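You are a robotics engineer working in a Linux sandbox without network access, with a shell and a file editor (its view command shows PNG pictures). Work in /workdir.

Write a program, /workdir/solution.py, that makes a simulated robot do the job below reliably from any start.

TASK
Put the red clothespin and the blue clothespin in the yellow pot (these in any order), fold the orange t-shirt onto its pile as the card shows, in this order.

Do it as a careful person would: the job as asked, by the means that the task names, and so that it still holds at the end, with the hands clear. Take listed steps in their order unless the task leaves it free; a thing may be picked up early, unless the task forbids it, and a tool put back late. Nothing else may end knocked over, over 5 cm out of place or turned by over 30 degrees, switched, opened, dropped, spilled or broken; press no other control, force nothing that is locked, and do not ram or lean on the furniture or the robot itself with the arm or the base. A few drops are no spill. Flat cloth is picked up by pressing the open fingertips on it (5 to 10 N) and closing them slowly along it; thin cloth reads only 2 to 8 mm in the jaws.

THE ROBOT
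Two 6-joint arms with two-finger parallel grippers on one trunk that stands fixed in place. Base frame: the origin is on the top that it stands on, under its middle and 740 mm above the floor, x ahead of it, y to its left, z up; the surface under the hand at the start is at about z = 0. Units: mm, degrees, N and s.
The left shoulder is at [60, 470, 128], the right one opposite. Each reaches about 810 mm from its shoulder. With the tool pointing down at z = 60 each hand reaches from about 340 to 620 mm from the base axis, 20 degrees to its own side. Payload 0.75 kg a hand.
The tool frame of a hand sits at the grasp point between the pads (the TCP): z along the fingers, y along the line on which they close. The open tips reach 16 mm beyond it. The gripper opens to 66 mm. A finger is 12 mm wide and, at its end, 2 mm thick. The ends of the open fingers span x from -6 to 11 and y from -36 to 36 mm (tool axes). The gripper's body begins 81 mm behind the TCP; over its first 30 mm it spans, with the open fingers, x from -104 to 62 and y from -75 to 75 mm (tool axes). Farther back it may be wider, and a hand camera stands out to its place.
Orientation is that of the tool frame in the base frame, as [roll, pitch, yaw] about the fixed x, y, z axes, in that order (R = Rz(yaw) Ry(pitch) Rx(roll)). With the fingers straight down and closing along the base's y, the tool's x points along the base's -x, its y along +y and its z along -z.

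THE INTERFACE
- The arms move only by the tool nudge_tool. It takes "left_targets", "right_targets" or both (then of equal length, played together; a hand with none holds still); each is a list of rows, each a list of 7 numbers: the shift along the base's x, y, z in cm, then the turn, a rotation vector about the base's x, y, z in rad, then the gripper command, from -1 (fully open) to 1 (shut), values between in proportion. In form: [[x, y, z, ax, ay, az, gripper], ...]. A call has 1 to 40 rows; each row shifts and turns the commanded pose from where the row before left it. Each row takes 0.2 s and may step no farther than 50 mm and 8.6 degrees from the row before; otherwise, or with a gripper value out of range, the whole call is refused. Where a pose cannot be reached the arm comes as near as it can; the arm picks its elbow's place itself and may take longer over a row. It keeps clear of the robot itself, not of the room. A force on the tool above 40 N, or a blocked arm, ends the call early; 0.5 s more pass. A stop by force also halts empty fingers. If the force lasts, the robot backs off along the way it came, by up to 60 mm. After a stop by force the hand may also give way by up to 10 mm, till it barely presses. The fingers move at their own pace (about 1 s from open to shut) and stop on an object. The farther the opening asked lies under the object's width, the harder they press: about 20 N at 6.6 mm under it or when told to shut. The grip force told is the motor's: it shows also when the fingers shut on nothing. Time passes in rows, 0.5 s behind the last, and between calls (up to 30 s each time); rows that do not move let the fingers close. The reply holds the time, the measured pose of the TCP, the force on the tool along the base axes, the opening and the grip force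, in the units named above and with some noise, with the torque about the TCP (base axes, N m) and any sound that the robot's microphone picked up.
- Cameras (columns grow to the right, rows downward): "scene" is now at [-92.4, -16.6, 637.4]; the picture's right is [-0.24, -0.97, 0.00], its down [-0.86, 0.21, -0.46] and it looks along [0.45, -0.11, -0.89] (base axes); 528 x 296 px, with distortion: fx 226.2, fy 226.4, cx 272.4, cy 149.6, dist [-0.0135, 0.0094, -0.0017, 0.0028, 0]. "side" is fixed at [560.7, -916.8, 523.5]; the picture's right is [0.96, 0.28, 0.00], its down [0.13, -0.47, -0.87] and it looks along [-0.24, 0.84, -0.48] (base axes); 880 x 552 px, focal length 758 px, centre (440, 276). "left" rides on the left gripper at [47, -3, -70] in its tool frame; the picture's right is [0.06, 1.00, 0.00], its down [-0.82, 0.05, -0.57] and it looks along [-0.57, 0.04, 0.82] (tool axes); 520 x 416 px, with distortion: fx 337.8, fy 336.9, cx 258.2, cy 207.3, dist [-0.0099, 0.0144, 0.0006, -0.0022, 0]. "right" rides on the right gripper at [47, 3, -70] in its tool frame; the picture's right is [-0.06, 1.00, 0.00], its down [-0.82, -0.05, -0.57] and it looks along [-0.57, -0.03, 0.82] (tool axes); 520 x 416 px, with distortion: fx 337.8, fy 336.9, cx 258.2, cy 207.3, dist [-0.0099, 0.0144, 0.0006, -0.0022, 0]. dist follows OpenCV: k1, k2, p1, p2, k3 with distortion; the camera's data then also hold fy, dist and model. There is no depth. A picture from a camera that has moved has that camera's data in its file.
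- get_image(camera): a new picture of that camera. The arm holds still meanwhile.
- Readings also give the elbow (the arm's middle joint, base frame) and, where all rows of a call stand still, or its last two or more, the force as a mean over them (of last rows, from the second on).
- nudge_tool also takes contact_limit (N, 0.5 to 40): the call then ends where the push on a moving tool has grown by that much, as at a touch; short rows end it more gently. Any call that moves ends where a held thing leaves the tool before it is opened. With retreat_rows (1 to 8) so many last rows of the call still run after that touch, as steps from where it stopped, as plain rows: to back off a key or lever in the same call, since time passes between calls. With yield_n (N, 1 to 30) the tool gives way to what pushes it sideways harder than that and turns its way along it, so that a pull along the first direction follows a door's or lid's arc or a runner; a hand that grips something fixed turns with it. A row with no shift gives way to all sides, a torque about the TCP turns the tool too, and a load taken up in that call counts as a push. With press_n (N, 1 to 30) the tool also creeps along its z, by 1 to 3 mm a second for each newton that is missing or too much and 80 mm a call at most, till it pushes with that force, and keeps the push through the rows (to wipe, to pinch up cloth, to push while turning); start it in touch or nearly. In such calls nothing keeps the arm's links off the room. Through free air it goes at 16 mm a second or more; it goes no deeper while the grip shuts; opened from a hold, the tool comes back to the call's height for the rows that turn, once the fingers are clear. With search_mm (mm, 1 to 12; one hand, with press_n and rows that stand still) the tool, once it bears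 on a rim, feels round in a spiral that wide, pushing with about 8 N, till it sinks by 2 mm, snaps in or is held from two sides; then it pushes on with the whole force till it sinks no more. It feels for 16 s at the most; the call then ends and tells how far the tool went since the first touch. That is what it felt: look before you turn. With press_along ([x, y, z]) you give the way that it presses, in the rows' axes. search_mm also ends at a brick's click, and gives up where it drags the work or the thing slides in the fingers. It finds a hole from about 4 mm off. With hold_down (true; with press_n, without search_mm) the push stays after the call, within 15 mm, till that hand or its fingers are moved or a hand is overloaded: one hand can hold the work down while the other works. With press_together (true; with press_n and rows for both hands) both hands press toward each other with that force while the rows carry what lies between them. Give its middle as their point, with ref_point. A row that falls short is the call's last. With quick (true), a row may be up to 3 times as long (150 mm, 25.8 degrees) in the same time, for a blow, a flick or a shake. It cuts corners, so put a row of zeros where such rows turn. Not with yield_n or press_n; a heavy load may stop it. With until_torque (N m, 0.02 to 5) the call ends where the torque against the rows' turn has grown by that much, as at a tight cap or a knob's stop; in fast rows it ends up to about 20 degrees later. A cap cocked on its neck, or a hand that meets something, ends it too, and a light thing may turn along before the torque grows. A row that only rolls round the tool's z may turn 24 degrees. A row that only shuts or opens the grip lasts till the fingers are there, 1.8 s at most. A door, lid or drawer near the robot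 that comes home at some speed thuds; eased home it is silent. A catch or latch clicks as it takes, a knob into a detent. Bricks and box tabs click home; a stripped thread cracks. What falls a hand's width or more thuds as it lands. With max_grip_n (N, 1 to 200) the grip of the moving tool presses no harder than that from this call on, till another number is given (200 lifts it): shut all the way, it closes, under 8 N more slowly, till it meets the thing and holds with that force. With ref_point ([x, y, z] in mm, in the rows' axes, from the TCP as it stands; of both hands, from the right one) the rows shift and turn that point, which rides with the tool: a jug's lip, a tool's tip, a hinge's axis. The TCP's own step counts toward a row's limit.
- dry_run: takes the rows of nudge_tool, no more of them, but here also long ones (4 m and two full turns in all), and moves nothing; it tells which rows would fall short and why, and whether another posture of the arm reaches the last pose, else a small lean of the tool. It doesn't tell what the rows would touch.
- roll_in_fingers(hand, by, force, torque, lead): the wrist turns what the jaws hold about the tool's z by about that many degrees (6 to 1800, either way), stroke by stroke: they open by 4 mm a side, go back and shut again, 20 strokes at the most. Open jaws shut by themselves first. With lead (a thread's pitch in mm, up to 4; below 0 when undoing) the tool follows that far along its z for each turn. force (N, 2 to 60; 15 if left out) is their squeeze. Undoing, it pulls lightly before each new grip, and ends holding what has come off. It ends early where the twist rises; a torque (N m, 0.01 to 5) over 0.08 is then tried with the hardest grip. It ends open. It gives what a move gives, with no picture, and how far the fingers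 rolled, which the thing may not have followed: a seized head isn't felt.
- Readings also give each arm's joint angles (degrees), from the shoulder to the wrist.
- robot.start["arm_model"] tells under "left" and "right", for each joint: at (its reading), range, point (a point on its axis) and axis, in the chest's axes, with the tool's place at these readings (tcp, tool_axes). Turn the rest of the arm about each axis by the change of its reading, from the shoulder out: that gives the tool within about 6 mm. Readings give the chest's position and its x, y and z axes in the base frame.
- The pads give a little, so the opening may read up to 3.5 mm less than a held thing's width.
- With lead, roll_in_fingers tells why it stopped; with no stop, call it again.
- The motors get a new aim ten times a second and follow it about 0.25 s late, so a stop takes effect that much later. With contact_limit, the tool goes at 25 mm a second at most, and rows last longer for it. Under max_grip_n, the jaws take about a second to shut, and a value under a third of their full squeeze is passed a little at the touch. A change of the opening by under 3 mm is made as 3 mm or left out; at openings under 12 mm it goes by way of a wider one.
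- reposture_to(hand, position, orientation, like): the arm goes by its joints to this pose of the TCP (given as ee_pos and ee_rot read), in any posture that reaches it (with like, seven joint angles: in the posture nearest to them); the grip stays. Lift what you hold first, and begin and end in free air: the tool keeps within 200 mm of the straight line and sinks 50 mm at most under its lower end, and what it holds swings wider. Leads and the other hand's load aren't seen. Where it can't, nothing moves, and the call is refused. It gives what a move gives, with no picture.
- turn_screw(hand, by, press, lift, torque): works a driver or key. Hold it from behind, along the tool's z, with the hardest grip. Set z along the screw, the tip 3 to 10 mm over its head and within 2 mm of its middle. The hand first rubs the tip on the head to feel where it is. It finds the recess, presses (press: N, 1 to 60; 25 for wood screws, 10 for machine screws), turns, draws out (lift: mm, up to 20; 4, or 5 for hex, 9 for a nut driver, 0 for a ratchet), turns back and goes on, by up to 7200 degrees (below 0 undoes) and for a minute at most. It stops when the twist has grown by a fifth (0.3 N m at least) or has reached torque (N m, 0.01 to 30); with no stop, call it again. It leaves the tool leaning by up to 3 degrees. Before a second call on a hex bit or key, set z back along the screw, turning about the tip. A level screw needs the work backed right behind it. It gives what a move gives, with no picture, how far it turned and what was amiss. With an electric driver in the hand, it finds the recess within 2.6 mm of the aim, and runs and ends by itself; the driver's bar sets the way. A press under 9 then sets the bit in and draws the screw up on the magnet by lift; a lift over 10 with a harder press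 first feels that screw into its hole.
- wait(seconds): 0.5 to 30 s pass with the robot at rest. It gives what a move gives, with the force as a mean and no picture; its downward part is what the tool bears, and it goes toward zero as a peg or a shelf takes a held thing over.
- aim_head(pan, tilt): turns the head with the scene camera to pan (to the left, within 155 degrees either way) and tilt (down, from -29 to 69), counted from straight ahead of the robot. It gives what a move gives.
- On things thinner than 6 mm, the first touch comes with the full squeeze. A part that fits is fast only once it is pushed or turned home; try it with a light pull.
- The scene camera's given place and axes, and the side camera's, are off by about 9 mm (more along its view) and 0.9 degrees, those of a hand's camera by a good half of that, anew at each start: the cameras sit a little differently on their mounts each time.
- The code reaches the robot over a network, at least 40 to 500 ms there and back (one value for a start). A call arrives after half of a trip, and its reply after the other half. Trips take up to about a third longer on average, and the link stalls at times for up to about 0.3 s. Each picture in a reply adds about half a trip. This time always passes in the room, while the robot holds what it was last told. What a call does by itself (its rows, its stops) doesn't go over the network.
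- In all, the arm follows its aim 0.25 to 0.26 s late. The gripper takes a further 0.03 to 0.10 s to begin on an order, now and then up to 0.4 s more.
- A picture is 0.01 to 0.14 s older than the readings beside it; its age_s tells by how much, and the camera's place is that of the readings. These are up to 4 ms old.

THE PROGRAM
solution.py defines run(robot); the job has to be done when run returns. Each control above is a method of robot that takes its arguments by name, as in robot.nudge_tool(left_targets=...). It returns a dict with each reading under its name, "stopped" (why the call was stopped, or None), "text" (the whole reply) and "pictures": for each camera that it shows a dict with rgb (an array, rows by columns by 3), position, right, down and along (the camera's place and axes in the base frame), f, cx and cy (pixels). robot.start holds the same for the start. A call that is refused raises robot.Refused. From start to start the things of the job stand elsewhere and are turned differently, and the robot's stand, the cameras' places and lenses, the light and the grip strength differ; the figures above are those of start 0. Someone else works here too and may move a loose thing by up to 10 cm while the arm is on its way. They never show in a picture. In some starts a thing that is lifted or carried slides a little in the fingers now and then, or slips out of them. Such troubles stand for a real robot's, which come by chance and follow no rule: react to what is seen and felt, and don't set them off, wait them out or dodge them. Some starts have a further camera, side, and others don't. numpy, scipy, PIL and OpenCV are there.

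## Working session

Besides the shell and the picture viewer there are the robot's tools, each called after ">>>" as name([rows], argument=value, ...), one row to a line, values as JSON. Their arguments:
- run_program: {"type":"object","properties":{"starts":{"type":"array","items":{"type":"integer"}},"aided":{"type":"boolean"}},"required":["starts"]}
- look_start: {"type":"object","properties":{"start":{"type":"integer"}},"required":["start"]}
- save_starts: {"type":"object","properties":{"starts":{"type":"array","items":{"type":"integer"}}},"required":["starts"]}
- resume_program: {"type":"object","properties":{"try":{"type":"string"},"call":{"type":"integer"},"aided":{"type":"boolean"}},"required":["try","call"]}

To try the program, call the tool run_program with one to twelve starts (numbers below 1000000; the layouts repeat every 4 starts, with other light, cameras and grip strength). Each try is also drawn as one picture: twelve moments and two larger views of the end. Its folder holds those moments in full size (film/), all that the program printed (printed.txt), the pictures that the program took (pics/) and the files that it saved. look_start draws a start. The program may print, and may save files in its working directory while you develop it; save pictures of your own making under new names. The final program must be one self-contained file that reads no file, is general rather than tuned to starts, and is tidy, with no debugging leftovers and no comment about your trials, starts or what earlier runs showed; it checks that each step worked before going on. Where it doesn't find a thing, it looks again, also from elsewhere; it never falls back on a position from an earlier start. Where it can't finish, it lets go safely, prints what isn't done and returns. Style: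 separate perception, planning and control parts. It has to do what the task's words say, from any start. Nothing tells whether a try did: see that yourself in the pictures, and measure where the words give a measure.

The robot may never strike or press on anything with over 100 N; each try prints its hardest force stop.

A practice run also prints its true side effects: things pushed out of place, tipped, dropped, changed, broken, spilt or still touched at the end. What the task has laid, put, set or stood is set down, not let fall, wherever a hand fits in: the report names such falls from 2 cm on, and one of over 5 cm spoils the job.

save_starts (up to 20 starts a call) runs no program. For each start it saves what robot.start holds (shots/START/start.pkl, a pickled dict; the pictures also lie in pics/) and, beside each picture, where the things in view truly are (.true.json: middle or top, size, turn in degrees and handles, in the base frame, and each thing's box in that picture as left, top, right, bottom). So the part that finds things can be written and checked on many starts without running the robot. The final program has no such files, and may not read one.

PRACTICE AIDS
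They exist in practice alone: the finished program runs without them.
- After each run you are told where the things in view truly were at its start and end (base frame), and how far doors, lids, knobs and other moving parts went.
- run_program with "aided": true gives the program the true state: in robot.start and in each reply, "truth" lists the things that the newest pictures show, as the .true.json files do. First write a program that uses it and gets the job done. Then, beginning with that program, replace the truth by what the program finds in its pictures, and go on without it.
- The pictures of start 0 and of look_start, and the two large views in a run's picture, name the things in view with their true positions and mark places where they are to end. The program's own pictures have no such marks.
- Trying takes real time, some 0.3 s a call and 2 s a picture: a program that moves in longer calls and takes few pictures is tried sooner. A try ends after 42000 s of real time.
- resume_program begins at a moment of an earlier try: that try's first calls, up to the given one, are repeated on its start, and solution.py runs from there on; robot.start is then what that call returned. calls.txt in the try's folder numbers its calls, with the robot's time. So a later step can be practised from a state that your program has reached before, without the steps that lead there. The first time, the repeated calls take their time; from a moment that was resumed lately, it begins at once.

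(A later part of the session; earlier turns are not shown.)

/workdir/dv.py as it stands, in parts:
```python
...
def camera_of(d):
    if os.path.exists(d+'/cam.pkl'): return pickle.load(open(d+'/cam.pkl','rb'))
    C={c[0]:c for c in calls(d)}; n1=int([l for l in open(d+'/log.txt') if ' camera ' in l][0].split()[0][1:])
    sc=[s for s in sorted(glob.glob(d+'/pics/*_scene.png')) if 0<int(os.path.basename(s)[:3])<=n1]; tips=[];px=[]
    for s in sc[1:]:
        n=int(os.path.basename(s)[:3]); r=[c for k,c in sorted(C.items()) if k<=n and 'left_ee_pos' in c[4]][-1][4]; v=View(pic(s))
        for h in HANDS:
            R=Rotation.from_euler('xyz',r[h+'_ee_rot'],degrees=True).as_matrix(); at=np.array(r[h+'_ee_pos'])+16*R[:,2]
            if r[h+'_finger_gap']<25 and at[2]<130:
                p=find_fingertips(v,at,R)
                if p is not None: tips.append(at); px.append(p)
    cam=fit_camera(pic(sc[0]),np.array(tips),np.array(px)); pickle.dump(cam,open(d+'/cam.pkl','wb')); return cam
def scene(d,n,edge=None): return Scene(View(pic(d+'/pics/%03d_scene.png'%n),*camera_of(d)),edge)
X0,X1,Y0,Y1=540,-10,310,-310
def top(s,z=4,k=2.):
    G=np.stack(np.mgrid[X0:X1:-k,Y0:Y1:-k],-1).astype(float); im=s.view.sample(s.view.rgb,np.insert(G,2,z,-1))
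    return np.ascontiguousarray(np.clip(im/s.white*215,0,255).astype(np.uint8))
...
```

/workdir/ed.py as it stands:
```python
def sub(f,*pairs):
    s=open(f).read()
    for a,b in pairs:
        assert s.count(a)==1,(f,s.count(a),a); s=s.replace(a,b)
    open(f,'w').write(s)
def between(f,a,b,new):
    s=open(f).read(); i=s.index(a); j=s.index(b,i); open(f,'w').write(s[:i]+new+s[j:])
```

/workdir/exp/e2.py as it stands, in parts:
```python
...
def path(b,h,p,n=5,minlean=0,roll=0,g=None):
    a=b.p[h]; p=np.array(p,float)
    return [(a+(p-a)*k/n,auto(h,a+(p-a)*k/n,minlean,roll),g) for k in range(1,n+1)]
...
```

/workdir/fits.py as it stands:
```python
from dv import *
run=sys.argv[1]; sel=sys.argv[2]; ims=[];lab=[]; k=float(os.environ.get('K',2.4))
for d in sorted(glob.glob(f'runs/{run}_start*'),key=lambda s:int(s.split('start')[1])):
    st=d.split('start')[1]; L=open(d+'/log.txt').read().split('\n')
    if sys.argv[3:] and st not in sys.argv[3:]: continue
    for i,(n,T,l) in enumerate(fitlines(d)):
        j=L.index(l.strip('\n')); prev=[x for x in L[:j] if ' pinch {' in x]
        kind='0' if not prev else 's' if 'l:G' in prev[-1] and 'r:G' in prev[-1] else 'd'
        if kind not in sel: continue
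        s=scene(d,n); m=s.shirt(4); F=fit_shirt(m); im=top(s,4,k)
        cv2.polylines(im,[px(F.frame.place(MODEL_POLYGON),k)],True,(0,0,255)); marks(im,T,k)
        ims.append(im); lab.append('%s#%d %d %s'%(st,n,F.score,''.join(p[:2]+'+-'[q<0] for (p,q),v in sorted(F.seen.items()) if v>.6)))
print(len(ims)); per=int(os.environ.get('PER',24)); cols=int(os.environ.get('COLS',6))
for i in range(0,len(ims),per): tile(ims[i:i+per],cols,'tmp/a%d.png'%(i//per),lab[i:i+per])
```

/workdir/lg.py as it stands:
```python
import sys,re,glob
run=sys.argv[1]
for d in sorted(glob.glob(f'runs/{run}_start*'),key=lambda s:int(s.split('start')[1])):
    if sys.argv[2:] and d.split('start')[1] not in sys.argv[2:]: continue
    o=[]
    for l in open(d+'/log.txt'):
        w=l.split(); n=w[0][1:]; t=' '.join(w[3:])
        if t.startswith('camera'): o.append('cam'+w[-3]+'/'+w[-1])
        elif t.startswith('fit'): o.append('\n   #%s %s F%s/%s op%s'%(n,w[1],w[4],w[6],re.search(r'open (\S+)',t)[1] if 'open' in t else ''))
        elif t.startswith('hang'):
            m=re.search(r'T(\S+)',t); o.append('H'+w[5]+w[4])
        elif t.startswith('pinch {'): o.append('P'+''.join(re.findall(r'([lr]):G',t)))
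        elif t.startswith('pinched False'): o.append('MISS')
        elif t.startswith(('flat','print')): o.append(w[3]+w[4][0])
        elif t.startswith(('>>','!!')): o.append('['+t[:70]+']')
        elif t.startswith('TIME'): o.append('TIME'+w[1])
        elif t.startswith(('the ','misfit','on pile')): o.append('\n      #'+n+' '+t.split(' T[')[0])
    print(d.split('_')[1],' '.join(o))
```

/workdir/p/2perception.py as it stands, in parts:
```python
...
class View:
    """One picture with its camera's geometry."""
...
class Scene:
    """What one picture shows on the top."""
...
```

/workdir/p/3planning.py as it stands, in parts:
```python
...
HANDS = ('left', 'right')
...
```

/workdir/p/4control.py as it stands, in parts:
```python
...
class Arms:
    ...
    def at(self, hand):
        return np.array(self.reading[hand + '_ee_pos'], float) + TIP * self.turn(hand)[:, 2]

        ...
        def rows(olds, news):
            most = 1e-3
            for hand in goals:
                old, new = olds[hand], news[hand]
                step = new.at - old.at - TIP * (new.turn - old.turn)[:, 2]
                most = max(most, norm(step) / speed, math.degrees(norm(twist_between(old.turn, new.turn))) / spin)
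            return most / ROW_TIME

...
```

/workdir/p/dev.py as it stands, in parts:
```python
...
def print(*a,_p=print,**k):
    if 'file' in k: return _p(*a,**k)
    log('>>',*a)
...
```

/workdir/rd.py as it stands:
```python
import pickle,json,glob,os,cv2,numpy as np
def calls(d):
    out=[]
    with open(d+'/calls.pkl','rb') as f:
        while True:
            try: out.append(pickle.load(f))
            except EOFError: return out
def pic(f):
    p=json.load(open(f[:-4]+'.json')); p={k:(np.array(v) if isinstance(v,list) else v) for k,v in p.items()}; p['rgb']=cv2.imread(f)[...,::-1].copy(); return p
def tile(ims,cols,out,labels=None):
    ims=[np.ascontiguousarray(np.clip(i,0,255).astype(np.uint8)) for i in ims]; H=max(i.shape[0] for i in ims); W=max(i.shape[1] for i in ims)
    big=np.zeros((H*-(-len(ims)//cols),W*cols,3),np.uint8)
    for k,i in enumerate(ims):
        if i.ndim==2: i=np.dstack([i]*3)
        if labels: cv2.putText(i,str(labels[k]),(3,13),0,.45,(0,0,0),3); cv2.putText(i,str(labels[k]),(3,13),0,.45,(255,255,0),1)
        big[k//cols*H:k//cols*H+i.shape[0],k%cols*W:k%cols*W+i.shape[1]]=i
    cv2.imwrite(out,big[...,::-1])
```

```bash
cd /workdir; ls runs/021_start12/pics/*.png | xargs -n1 basename | tr '\n' ' '; sed -n '1,20p;40,46p' runs/021_start12/calls.txt; cut -c1-100 runs/021_start12/log.txt | head -12; ./py - <<'E'
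from rd import *
C=calls('runs/021_start12'); print([(c[0],c[2][:3]) for c in C[:46]])
E
```

```text
000_left.png 000_right.png 000_scene.png 000_side.png 003_scene.png 005_scene.png 008_scene.png 011_scene.png 014_scene.png 017_scene.png 018_scene.png 019_scene.png 024_scene.png 026_scene.png 037_scene.png 039_scene.png 050_scene.png 069_scene.png 071_scene.png 082_scene.png 084_scene.png 095_scene.png 106_scene.png 116_scene.png 127_scene.png 137_scene.png 150_scene.png 153_scene.png 157_scene.png 161_scene.png 165_scene.png 167_scene.png 177_scene.png 179_scene.png 189_scene.png 199_scene.png 205_scene.png 207_scene.png 221_scene.png 229_scene.png 231_scene.png 1 1.2 s aim_head
2 4.0 s nudge_tool
3 4.3 s get_image
4 7.0 s nudge_tool
5 7.2 s get_image
6 8.6 s nudge_tool
7 10.3 s nudge_tool
8 10.6 s get_image
9 11.8 s nudge_tool
10 13.6 s nudge_tool
11 13.9 s get_image
12 15.2 s nudge_tool
13 17.0 s nudge_tool
14 17.2 s get_image
15 18.6 s nudge_tool
16 21.0 s nudge_tool
17 21.4 s get_image
18 21.8 s get_image
19 22.2 s get_image
20 30.6 s nudge_tool
40 71.0 s nudge_tool
41 75.4 s nudge_tool
42 78.2 s nudge_tool
43 80.3 s nudge_tool
44 80.5 s get_image
45 84.9 s nudge_tool
46 86.6 s nudge_tool
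#16 t21 r0 camera [-5,-5,6] 7 res 1.3
#19 t21 r0 fit 243 o[14,-192] up15 ar+cu+sh+ mask31184 T[[362,-7],[290,-19],[232,85],[337,-90],[197,
#23 t34 r7 hang 174 r [368,72,525] e[-2,7,-15] L84 g6.3 T[[457,105],[394,107],[366,178],[401,45],[35
#25 t39 r12 pinch {l:G([315,-78] y-42 g50)}
#29 t48 r17 pinched True l [316,-84,3] e[0,0,0] L11 g2.7 | r [166,-192,60] e[1,-2,0] L0 g6.1
#30 t49 r18 let go l [314,-79,100] e[-2,5,-33] L13 g2.7 | r [166,-193,60] e[1,-3,0] L0 g6.1
#34 t57 r22 hang 474 l [374,-68,517] e[4,-3,-23] L83 g2.7 T[[369,-62],[346,-37],[381,-54],[380,-64],
#36 t60 r23 pinch {r:G([352,-40] y30 g50)}
#39 t67 r26 pinched True l [167,193,230] e[2,3,-9] L1 g2.7 | r [353,-40,3] e[0,0,0] L0 g2.4
#41 t75 r31 let go l [138,232,11] e[3,3,-5] L0 g2.7 | r [135,-231,11] e[0,-3,-5] L0 g2.4
#44 t80 r33 fit 356 o[253,151] up-140 cu+he-he+si+ mask57288 T[[141,251],[334,40],[132,-232],[156,22
#45 t85 r33 pinch {r:G([234,6] y69 g44)}
[(1, 'aim'), (2, 'nud'), (3, 'get'), (4, 'nud'), (5, 'get'), (6, 'nud'), (7, 'nud'), (8, 'get'), (9, 'nud'), (10, 'nud'), (11, 'get'), (12, 'nud'), (13, 'nud'), (14, 'get'), (15, 'nud'), (16, 'nud'), (17, 'get'), (18, 'get'), (19, 'get'), (20, 'nud'), (21, 'nud'), (22, 'nud'), (23, 'get'), (24, 'nud'), (25, 'get'), (26, 'nud'), (27, 'nud'), (28, 'nud'), (29, 'nud'), (30, 'nud'), (31, 'nud'), (32, 'nud'), (33, 'nud'), (34, 'get'), (35, 'nud'), (36, 'get'), (37, 'nud'), (38, 'nud'), (39, 'nud'), (40, 'nud'), (41, 'nud'), (42, 'nud'), (43, 'nud'), (44, 'get'), (45, 'nud'), (46, 'nud')]
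```

```bash
cd /workdir; python3 - <<'E'
from ed import *
sub('dv.py',("def scene(d,n,edge=None): return Scene(View(pic(d+'/pics/%03d_scene.png'%n),*camera_of(d)),edge)",
"""_M={}
def picmap(d):
    if d not in _M:
        g=[c[0] for c in calls(d) if c[2]=='get_image']; f=[s for s in sorted(glob.glob(d+'/pics/*.png'),key=lambda s:int(os.path.basename(s).split('_')[0])) if not os.path.basename(s).startswith('000')]
        _M[d]=dict(zip(g,f[len(f)-len(g):]))
    return _M[d]
def scene(d,n,edge=None): return Scene(View(pic(picmap(d)[n]),*camera_of(d)),edge)"""),
("""    sc=[s for s in sorted(glob.glob(d+'/pics/*_scene.png')) if 0<int(os.path.basename(s)[:3])<=n1]; tips=[];px=[]
    for s in sc[1:]:
        n=int(os.path.basename(s)[:3]); r=""","""    sc=[(n,s) for n,s in picmap(d).items() if n<=n1]; tips=[];px=[]
    for n,s in sc[1:]:
        r="""),("pic(sc[0]),np","pic(sc[0][1]),np"))
E
./py fits.py 021 d
```

```text
41
```

View /workdir/tmp/a0.png

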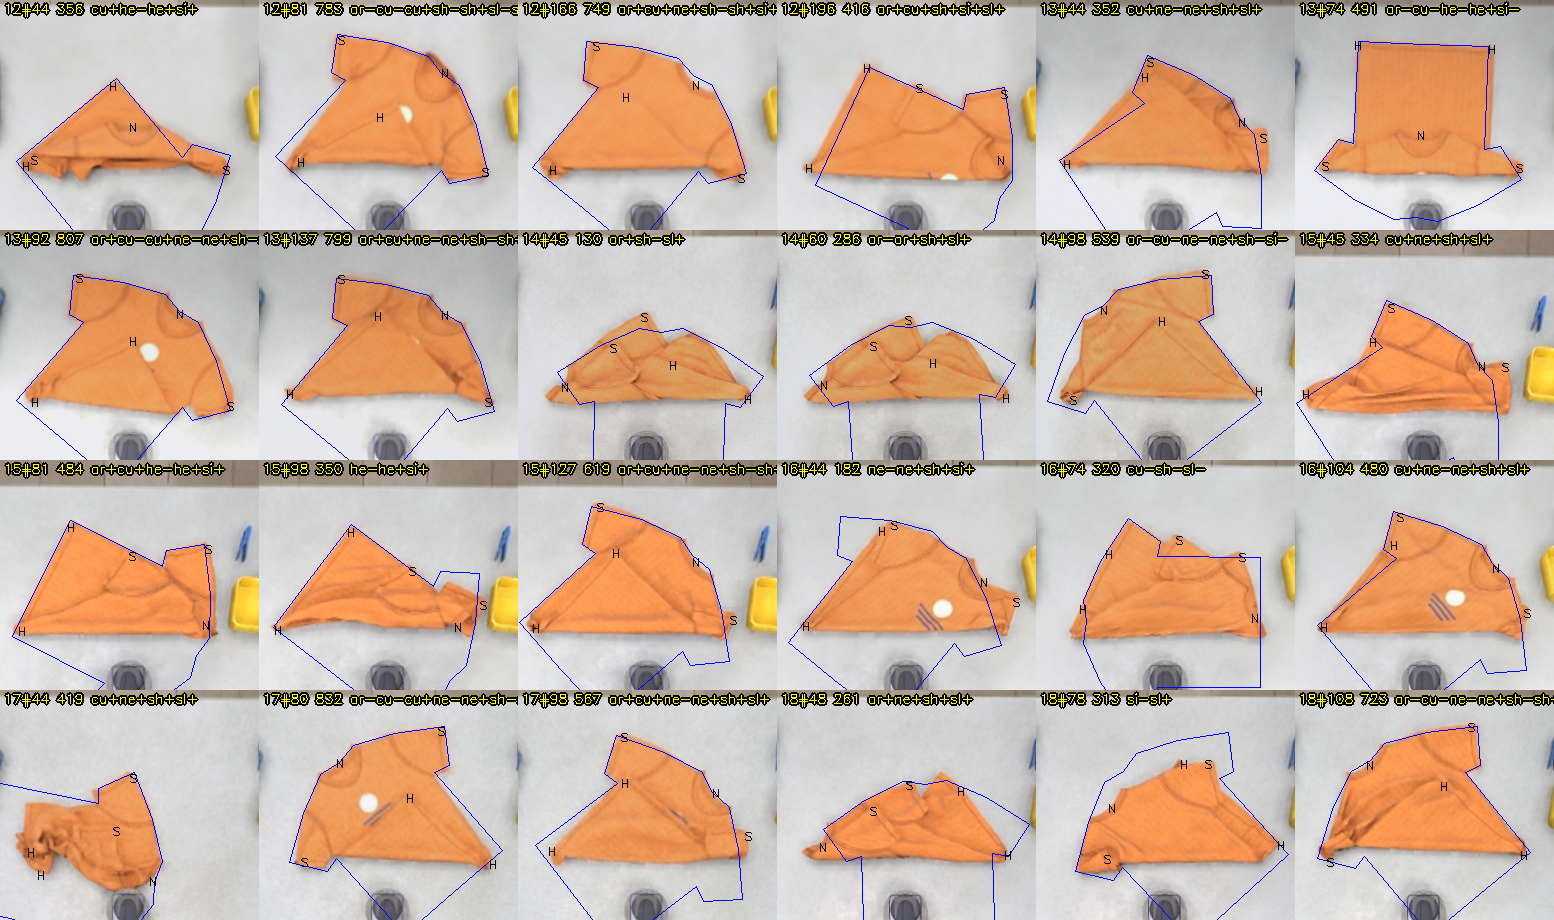

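View /workdir/tmp/a1.png

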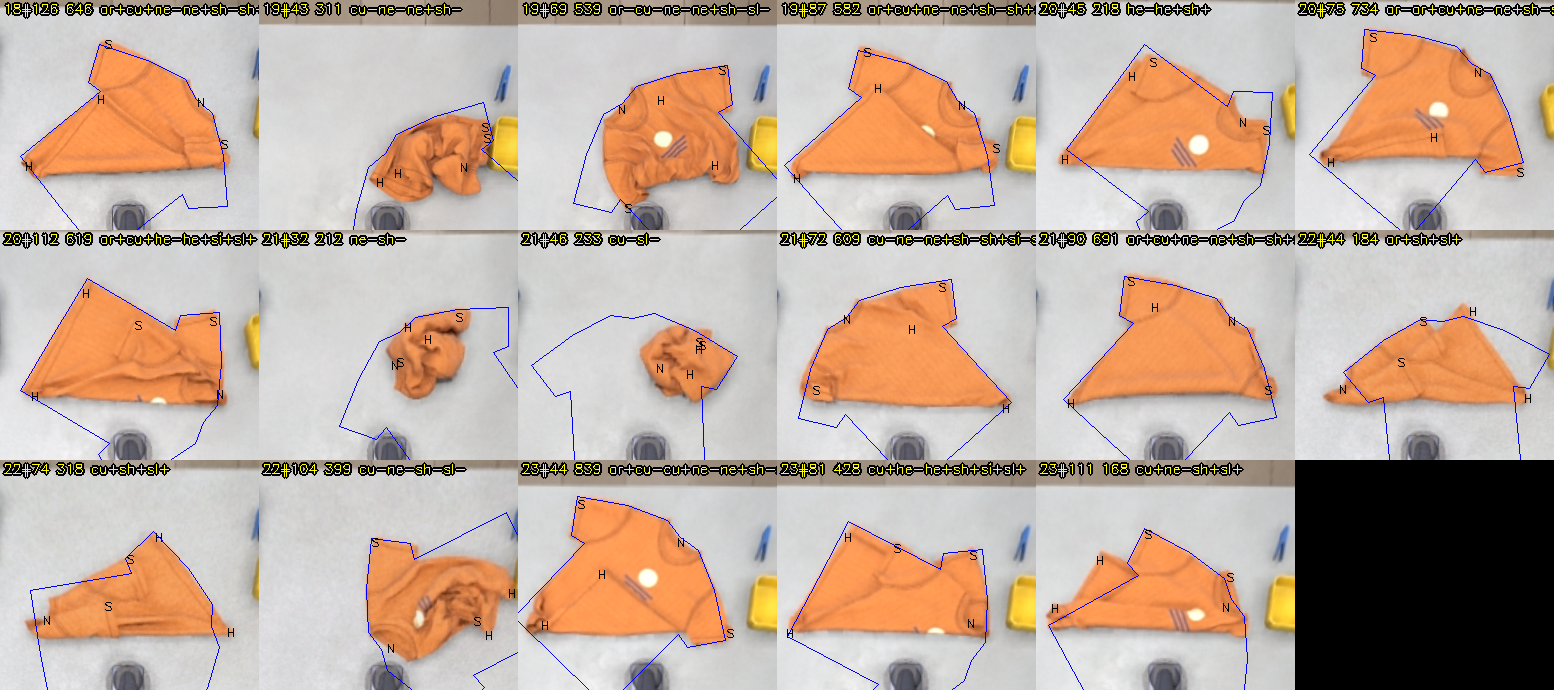

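```bash
cd /workdir; K=1.8 COLS=4 PER=16 ./py fits.py 021 s; for s in 12 16 17 21; do grep -h "flat " runs/021_start$s/log.txt; done
```

```text
17
#90 t185 r78 flat False ((-96 -35) (-115 163) (-136 153) (-160 245))
#99 t207 r84 flat False ((-141 159) (-151 150) (-155 146) (-173 235))
#108 t233 r93 flat True ((-138 161) (-144 156) (-150 153) (-178 239))
#175 t366 r124 flat False ((-148 158) (-160 157) (-158 155) (-166 251))
#113 t216 r88 flat False ((-156 161) (-156 156) (-162 153) (-175 243))
#122 t241 r98 flat False ((-166 153) (-169 156) (-170 156) (-184 242))
#131 t262 r103 flat False ((-162 155) (-170 157) (-170 157) (-186 240))
#107 t212 r92 flat False ((-110 124) (-135 134) (-146 137) (-164 233))
#116 t233 r98 flat True ((-136 159) (-148 157) (-157 156) (-177 240))
#99 t211 r95 flat False ((-168 154) (-168 156) (-170 158) (-180 248))
#108 t238 r102 flat False ((-158 168) (-164 160) (-168 158) (-186 246))
```

View /workdir/tmp/a0.png

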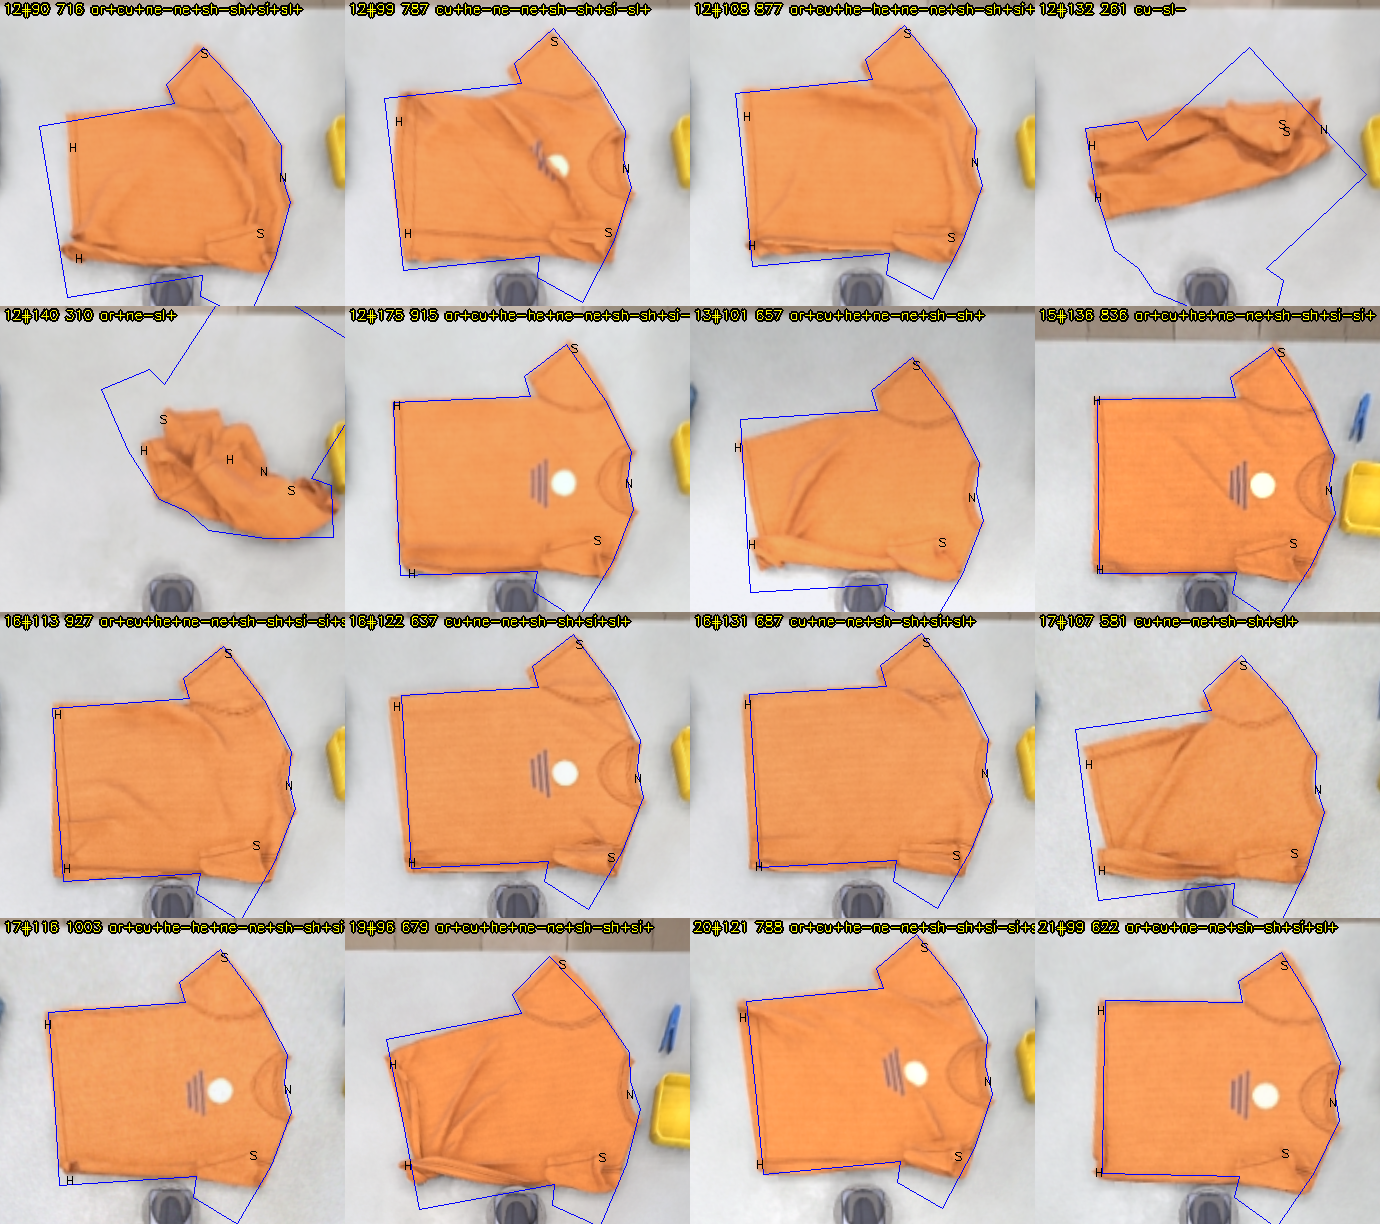

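```bash
cd /workdir; sed -n '/^#108/,/^#132/p' runs/021_start12/log.txt | cut -c1-250; cat > shw.py <<'E'
from dv import *
ims=[];lab=[]; k=float(os.environ.get('K',1.2))
for a in sys.argv[2:]:
    st,n=a.split('#'); d=f'runs/{sys.argv[1]}_start{st}'; f=picmap(d)[int(n)]
    if 'scene' in f and not os.environ.get('RAW'): ims.append(top(scene(d,int(n)),float(os.environ.get('Z',4)),k))
    else: ims.append(pic(f)['rgb'])
    lab.append(a)
tile(ims,int(os.environ.get('COLS',3)),'tmp/a.png',lab)
E
./py shw.py 021 12#108 12#117 12#129
```

```text
#108 t233 r93 fit 877 o[217,213] up-84 ar+cu+he-he+ne-ne+sh-sh+si+sl+ mask132464 T[[99,200],[331,209],[480,-81],[114,-160],[249,-201]] open 0.85 top 34
#108 t233 r93 flat True ((-138 161) (-144 156) (-150 153) (-178 239))
#108 t233 r93 print False
#108 t233 r93 pinch {l:G([95,183] y-84 g44) r:G([119,-118] y95 g36)}
#112 t241 r96 pinched True l [95,181,2] e[0,0,0] L0 g3.2 | r [117,-119,3] e[0,0,0] L0 g3.2
#114 t246 r98 let go l [174,191,16] e[-6,5,-6] L30 g3.2 | r [277,-103,15] e[-3,-3,-8] L30 g3.2
#117 t250 r99 the near side ((-88 138) (-83 134) (-81 170) (-74 229) (-67 202) (-57 152)) T[[170,208],[311,212],[472,-72],[278,-140],[254,-208]] open 0.64 top 49
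#117 t250 r99 pinch {l:G([360,209] y-84 g44) r:G([434,-116] y95 g44)}
#125 t264 r104 pinched True l [362,206,2] e[0,0,0] L0 g2.0 | r [434,-115,2] e[0,0,0] L0 g2.4
#126 t267 r105 let go l [244,200,15] e[0,2,-3] L29 g1.9 | r [259,-131,14] e[2,-1,-4] L29 g2.2
#129 t272 r106 the far side ((-72 87) (-61 98) (-53 106) (-42 103) (-32 101) (-21 97)) T[[185,199],[279,210],[317,-135],[305,-141],[308,-208]] open 0.41 top 46
#129 t272 r106 >> trouble: the far side did not fold in
#129 t272 r106 RECOVER 
#132 t274 r107 fit 261 o[341,-180] up132 cu-sl- mask64236 T[[185,199],[279,210],[317,-135],[305,-141],[308,-208]] open 0.41 top 46
```

View /workdir/tmp/a.png

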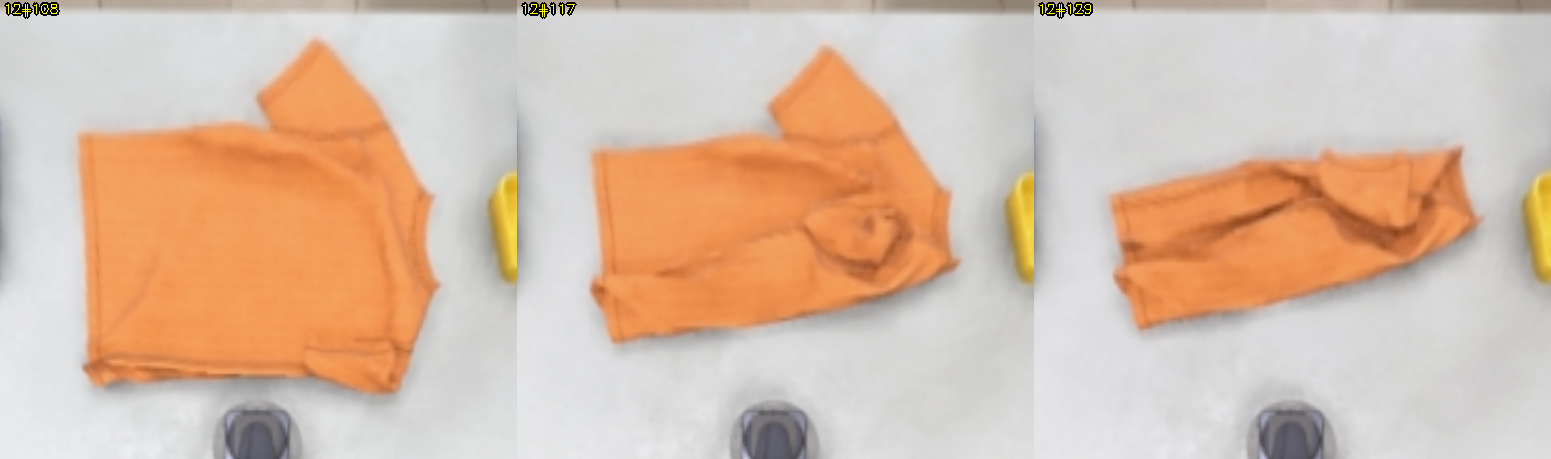

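```bash
cd /workdir
cat > pin.py <<'E'
from dv import *
run=sys.argv[1]; rows=[]
for d in sorted(glob.glob(f'runs/{run}_start*')):
    C=calls(d)
    for i,c in enumerate(C):
        kw=c[3]
        if 'press_n' in kw:
            for h in HANDS:
                t=kw.get(h+'_targets')
                if t and t[-1][6]==1:
                    r0,r1,r2=C[i-2][4],C[i-1][4],c[4]
                    if h+'_ee_pos' not in r0: continue
                    R=Rotation.from_euler('xyz',r1[h+'_ee_rot'],degrees=True).as_matrix(); z=lambda r:r[h+'_ee_pos'][2]+16*R[2,2]
                    rows.append((r2[h+'_finger_gap'],d[-2:],c[0],h[0],np.round(r1[h+'_ee_pos'][:2]).astype(int).tolist(),'g%d n%.1f'%(r1[h+'_finger_gap'],kw['press_n']),'z %.0f %.1f %.1f'%(z(r0),z(r1),z(r2)),'F %.0f %.0f %.0f'%tuple(r[h+'_ft_force'][2] for r in (r0,r1,r2)),'L%d roll%.0f'%(np.degrees(np.arccos(-R[2,2])),np.degrees(R[2,1]))))
g=np.array([r[0] for r in rows]); print(len(g),np.histogram(g,[0,.6,1.5,2.1,2.5,2.9,3.3,4,5,9])[0])
for r in rows:
    if r[0]<.6: print(*r)
print()
for r in rows[::12]: print(*r)
E
./py pin.py 021; sed -n 3,14p runs/021_start21/log.txt | cut -c1-330; sed -n 3,12p runs/021_start17/log.txt | cut -c1-200;  sed -n 7,12p runs/021_start19/log.txt | cut -c1-200
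```

```text
184 [30  2 25 48 23 23 17  9  7]
0.0 12 49 r [234, 7] g44 n7.0 z 20 10.1 6.2 F -1 2 3 L0 roll0
0.0 12 52 r [235, 8] g53 n8.5 z 28 10.4 2.8 F 2 4 12 L0 roll0
0.0 12 121 r [436, -117] g43 n7.0 z 12 2.1 2.1 F 0 4 10 L0 roll0
0.0 12 187 r [362, -50] g49 n7.0 z 12 4.2 3.4 F -0 6 11 L0 roll-0
0.0 13 106 r [281, -40] g44 n7.0 z 22 10.2 7.8 F 0 4 3 L0 roll-0
0.0 13 109 r [280, -39] g54 n8.5 z 27 9.0 5.0 F 2 2 2 L0 roll0
0.0 14 50 r [247, 6] g44 n7.0 z 21 9.6 6.3 F 0 3 3 L0 roll0
0.0 14 53 r [246, 7] g53 n8.5 z 26 8.3 2.2 F 2 3 14 L0 roll-0
0.0 14 57 r [248, 6] g64 n10.0 z 21 6.0 1.9 F 0 4 14 L0 roll0
0.0 14 65 r [256, 17] g44 n7.0 z 21 9.1 2.2 F 0 3 13 L0 roll0
0.0 14 69 r [256, 16] g54 n8.5 z 21 7.7 2.2 F -0 3 14 L0 roll-0
0.0 14 103 r [281, -37] g44 n7.0 z 21 9.5 6.4 F 0 3 2 L0 roll0
0.0 14 106 r [278, -39] g53 n8.5 z 27 8.7 3.8 F 3 4 13 L0 roll0
0.0 15 50 r [253, -19] g44 n7.0 z 21 9.1 5.8 F 1 3 3 L0 roll-0
0.0 15 53 r [252, -18] g54 n8.5 z 28 9.4 5.8 F 3 4 2 L0 roll-0
0.0 17 49 r [256, 16] g44 n7.0 z 22 10.8 7.4 F 0 3 3 L0 roll0
0.0 17 52 r [253, 17] g54 n8.5 z 26 8.0 1.6 F 2 2 4 L0 roll0
0.0 18 28 l [359, 42] g49 n7.0 z 21 4.9 3.3 F 2 4 10 L0 roll-0
0.0 19 101 r [280, -40] g44 n7.0 z 20 9.0 6.7 F 0 3 3 L0 roll-0
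0.0 19 104 r [278, -40] g53 n8.5 z 28 9.6 7.8 F 3 3 4 L0 roll0
0.0 19 116 l [312, 14] g49 n7.0 z 13 6.3 2.6 F -1 8 11 L0 roll-0
0.0 20 80 r [279, -40] g44 n7.0 z 19 9.5 6.4 F -0 3 4 L0 roll-0
0.0 20 83 r [279, -38] g54 n8.5 z 27 7.8 1.9 F 4 4 14 L0 roll-0
0.0 20 125 r [451, -138] g44 n7.0 z 13 2.9 2.1 F -0 4 10 L0 roll0
0.0 22 109 r [270, -24] g44 n7.0 z 21 9.7 6.8 F 0 3 2 L0 roll-0
0.0 22 113 r [268, -24] g54 n8.5 z 25 7.6 5.2 F 3 3 3 L0 roll0
0.0 23 49 r [280, -39] g44 n7.0 z 19 8.9 5.6 F 0 4 3 L0 roll-0
0.0 23 52 r [278, -40] g54 n8.5 z 27 8.9 2.6 F 3 2 13 L0 roll-0
0.0 23 116 r [266, -28] g43 n7.0 z 20 9.0 5.4 F 0 3 2 L0 roll-0
0.5 23 119 r [263, -28] g54 n8.5 z 26 7.4 2.6 F 3 4 12 L0 roll0

2.7 12 29 l [313, -79] g49 n7.0 z 20 6.0 3.4 F 3 4 12 L9 roll-2
2.0 12 103 r [427, -105] g44 n7.0 z 13 2.8 1.9 F 0 4 12 L0 roll0
2.4 12 191 r [362, -50] g60 n8.5 z 13 3.9 2.6 F 1 8 12 L0 roll-0
0.0 13 106 r [281, -40] g44 n7.0 z 22 10.2 7.8 F 0 4 3 L0 roll-0
0.0 14 65 r [256, 17] g44 n7.0 z 21 9.1 2.2 F 0 3 13 L0 roll0
0.0 15 50 r [253, -19] g44 n7.0 z 21 9.1 5.8 F 1 3 3 L0 roll-0
2.6 15 140 l [359, 181] g44 n7.0 z 12 3.5 2.6 F -1 7 12 L0 roll-0
2.4 16 117 r [417, -131] g43 n7.0 z 13 3.0 2.3 F 0 4 11 L0 roll0
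2.3 17 84 r [436, -61] g44 n7.0 z 13 2.3 1.2 F 0 2 10 L0 roll-0
1.7 18 62 l [371, 16] g49 n7.0 z 12 4.5 4.2 F 1 5 9 L0 roll1
2.3 19 53 l [387, 83] g49 n7.0 z 13 3.5 2.9 F -0 6 10 L0 roll0
2.7 20 29 l [318, -80] g50 n7.0 z 11 3.3 3.3 F -1 4 9 L9 roll-1
1.5 20 125 l [380, 214] g49 n7.0 z 11 3.4 2.7 F -1 6 10 L0 roll-0
2.3 21 112 r [429, -172] g44 n7.0 z 13 1.7 1.1 F 0 3 10 L0 roll0
3.0 22 125 l [332, 9] g50 n7.0 z 13 2.9 2.4 F 1 4 9 L0 roll0
0.5 23 119 r [263, -28] g54 n8.5 z 26 7.4 2.6 F 3 4 12 L0 roll0
#23 t34 r6 hang 256 r [370,71,526] e[0,6,-14] L84 g7.1 T[[368,71],[424,121],[448,148],[456,59],[386,112]] open 0.10 top 562
#25 t38 r10 pinch {l:G([279,-78] y-43 g50)}
#26 t43 r13   !! stopped in row 14 (left hand): the force on the tool passed its limit at 40 N (the readings are from after the stop) (hand on the other arm); the commanded pose is now the measured one [] l [284,-84,88] e[84,-484,-197] L10 g50.0 | r [165,-223,40] e[0,-33,-20] L6 g7.1
#26 t43 r13 >> trouble: stopped in row 14 (left hand): the force
#26 t43 r13 RECOVER l [284,-84,88] e[0,0,0] L10 g50.0 | r [165,-223,40] e[0,-33,-20] L6 g7.1
#29 t50 r18 let go r [222,-53,30] e[2,-23,-10] L4 g7.1
#32 t54 r20 fit 212 o[-45,-266] up35 ne-sh- mask28844 T[[279,-93],[308,-46],[224,-28],[332,-169],[215,-14]] open 0.19 top 83
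#36 t64 r26 hang 262 r [368,47,510] e[-2,-18,-30] L79 g8.0 T[[376,47],[409,82],[436,69],[438,34],[395,100]] open 0.10 top 555
#38 t68 r30 pinch {l:G([271,-120] y-39 g50)}
#40 t74 r33   !! None [('left ', 'row 1 (row 1: the arm would meet the other arm; short by 34.0 mm and 0.0 degrees)')] l [306,-113,79] e[35,7,61] L21 g47.5 | r [164,-247,29] e[-1,-57,-31] L11 g8.0
#40 t74 r33 >> trouble: a pose was out of reach
#40 t74 r33 RECOVER l [306,-113,79] e[0,0,0] L21 g47.5 | r [164,-247,29] e[-1,-57,-31] L11 g8.0
#23 t33 r7 hang 260 r [369,73,529] e[-1,8,-11] L84 g7.2 T[[403,64],[417,120],[396,154],[456,119],[362,114]] open 0.09 top 561
#25 t37 r11 pinch {l:G([304,-36] y-24 g50)}
#29 t45 r16 pinched True l [303,-40,8] e[0,0,0] L1 g5.1 | r [166,-192,60] e[1,-2,0] L0 g7.2
#30 t46 r17 let go l [302,-39,115] e[0,2,-23] L4 g4.9 | r [166,-192,60] e[1,-2,0] L0 g7.2
#34 t53 r21 hang 462 l [374,-67,521] e[4,-2,-19] L83 g4.9 T[[368,-76],[355,-64],[383,-65],[422,-143],[369,-122]] open 0.11 top 555
#36 t56 r22 pinch {r:G([329,-40] y25 g50)}
#39 t67 r28 pinched True l [169,195,219] e[4,5,-8] L1 g4.9 | r [328,-38,3] e[0,0,0] L0 g4.0
#41 t75 r33 let go l [140,218,18] e[5,-10,2] L2 g4.8 | r [138,-218,15] e[3,10,-1] L1 g3.0
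#44 t79 r36 fit 419 o[165,348] up-101 cu+ne+sh+sl+ mask62260 T[[150,238],[97,214],[330,-9],[201,32],[81,-56]] open 0.44 top 67
#45 t84 r39 pinch {r:G([254,16] y68 g44)}
#33 t50 r18 hang 520 l [371,-68,521] e[1,-3,-19] L83 g2.7 T[[351,-30],[364,-51],[425,-90],[352,-39],[255,-166]] open 0.15 top 547
#35 t52 r19 pinch {r:G([288,35] y32 g50)}
#38 t63 r25 pinched True l [166,190,279] e[1,0,-6] L1 g2.7 | r [285,37,4] e[0,0,0] L0 g7.8
#40 t71 r30 let go l [138,247,20] e[3,-14,4] L2 g2.6 | r [138,-182,17] e[3,14,1] L2 g4.7
#43 t75 r31 fit 311 o[-97,-309] up49 cu-ne-ne+sh- mask43376 T[[104,23],[125,-21],[209,-238],[235,-233],[140,-179]] open 0.28 top 59
#47 t86 r37 hang 354 r [373,70,518] e[3,5,-22] L83 g3.5 T[[322,107],[343,122],[452,137],[430,122],[409,63]] open 0.12 top 544
```

```bash
cd /workdir; cat > tmp/ten.py <<'E'
from dv import *
for d in sorted(glob.glob(f'runs/{sys.argv[1]}_start*')):
    C=calls(d); out=[]
    for i,c in enumerate(C):
        r,aim=c[4],c[5]
        if c[2]=='nudge_tool' and all(aim[h][0][0]>500 and aim[h][2]==0 for h in HANDS):
            def st(c):
                r,aim=c[4],c[5]; at={h:np.array(r[h+'_ee_pos'])+16*Rotation.from_euler('xyz',r[h+'_ee_rot'],degrees=True).as_matrix()[:,2] for h in HANDS}
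                return 'e%+3.0f F%+5.1f'%((at['right']-aim['right'][0])[1]-(at['left']-aim['left'][0])[1],(r['right_ft_force'][1]-r['left_ft_force'][1])/2)
            out.append('#%d s%d %s/%s'%(c[0],aim['left'][0][1]-aim['right'][0][1],st(c),st(C[i+1]) if i+1<len(C) else ''))
    print(d[-2:],' | '.join(out).replace('  ',' '))
E
PYTHONPATH=. ./py tmp/ten.py 021
```

```text
Traceback (most recent call last):
  File "/workdir/tmp/ten.py", line 1, in <module>
    from dv import *
  File "/workdir/dv.py", line 2, in <module>
    from rd import *
  File "/workdir/rd.py", line 1, in <module>
    import pickle,json,glob,os,cv2,numpy as np
ModuleNotFoundError: No module named 'cv2'
```

```bash
cd /workdir; cat py; sed -i '1i import sys; sys.path.insert(0,"/workdir")' tmp/ten.py; ./py tmp/ten.py 021
```

```text
#!/bin/bash
PYTHONPATH=/workdir:$PYTHONPATH exec python3 "$@"
12 #41 s465 e +2 F +6.6/e-14 F -1.1 | #78 s465 e -1 F +6.2/e-16 F -0.7 | #87 s356 e +2 F +6.7/e-16 F -0.7 | #96 s342 e +2 F +5.2/e-12 F -1.1 | #105 s342 e +0 F +6.2/e-16 F -0.3 | #163 s465 e +2 F +6.8/e-16 F -1.3 | #172 s342 e +5 F +5.2/e-14 F -0.6 | #193 s465 e +3 F +6.8/e-14 F -1.5
13 #41 s465 e +0 F +6.2/e-15 F -0.6 | #71 s465 e +3 F +6.2/e-14 F -0.3 | #89 s465 e +4 F +6.0/e-14 F -0.8 | #98 s342 e +2 F +6.0/e-17 F +0.1 | #134 s465 e +1 F +5.8/e-12 F -0.8 | #143 s342 e +3 F +5.7/
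14 #42 s465 e +0 F +7.0/e-12 F +0.1 | #95 s465 e +1 F +6.5/e-13 F -0.2
15 #42 s462 e+15 F+11.4/e-13 F -0.6 | #78 s465 e +6 F +6.4/e-11 F -0.5 | #95 s465 e +4 F +5.7/e-14 F -0.2 | #124 s465 e +2 F +6.2/e-13 F -0.0 | #133 s342 e +5 F +4.6/e-15 F -0.5
16 #41 s465 e +1 F +5.6/e-18 F -1.1 | #71 s465 e +7 F +7.4/e-10 F -1.4 | #101 s465 e +6 F +6.3/e-11 F -1.4 | #110 s349 e +4 F +6.2/e-16 F -0.8 | #119 s346 e +1 F +5.6/e-11 F -1.1 | #128 s356 e +1 F +5.7/e-14 F -0.2
17 #41 s465 e+28 F+17.0/e-13 F -1.2 | #77 s465 e -1 F +6.5/e-16 F -0.1 | #95 s465 e +3 F +5.7/e-11 F -0.5 | #104 s342 e +1 F +4.3/e-14 F -0.2 | #113 s344 e +5 F +4.5/e-11 F -0.5 | #122 s346 e +6 F +4.8/
18 #45 s465 e +1 F +7.2/e-18 F -0.3 | #75 s465 e +4 F +7.0/e-12 F -0.3 | #105 s465 e +1 F +5.7/e-13 F +0.1 | #123 s465 e +3 F +6.8/e-13 F -0.7
19 #40 s465 e+36 F+19.6/e-13 F -0.4 | #66 s465 e+13 F+10.3/e-13 F -0.8 | #84 s465 e -1 F +6.0/e-17 F -1.1 | #93 s342 e +3 F +4.1/e-15 F -1.1 | #133 s465 e +0 F +7.7/e-20 F -1.2
20 #42 s465 e +2 F +6.2/e-13 F -0.9 | #72 s465 e +1 F +6.4/e-12 F -0.7 | #109 s465 e +4 F +6.5/e-11 F -0.6 | #118 s346 e +0 F +4.2/e-13 F -0.8 | #131 s356 e -2 F +6.3/
21 #69 s465 e -6 F +6.3/e-20 F +0.1 | #87 s465 e -0 F +5.3/e-14 F -0.2 | #96 s350 e +2 F +5.5/e-16 F -0.4 | #105 s356 e +4 F +4.4/e-14 F +0.4
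22 #41 s465 e +4 F +7.8/e-14 F -0.4 | #71 s465 e+10 F +7.5/e-10 F +0.7 | #101 s465 e+27 F+17.2/e-14 F +0.3
23 #41 s465 e +3 F +6.5/e-19 F -0.4 | #78 s465 e +2 F +6.0/e-14 F -0.5 | #108 s465 e +5 F +6.4/e-10 F -0.9
```

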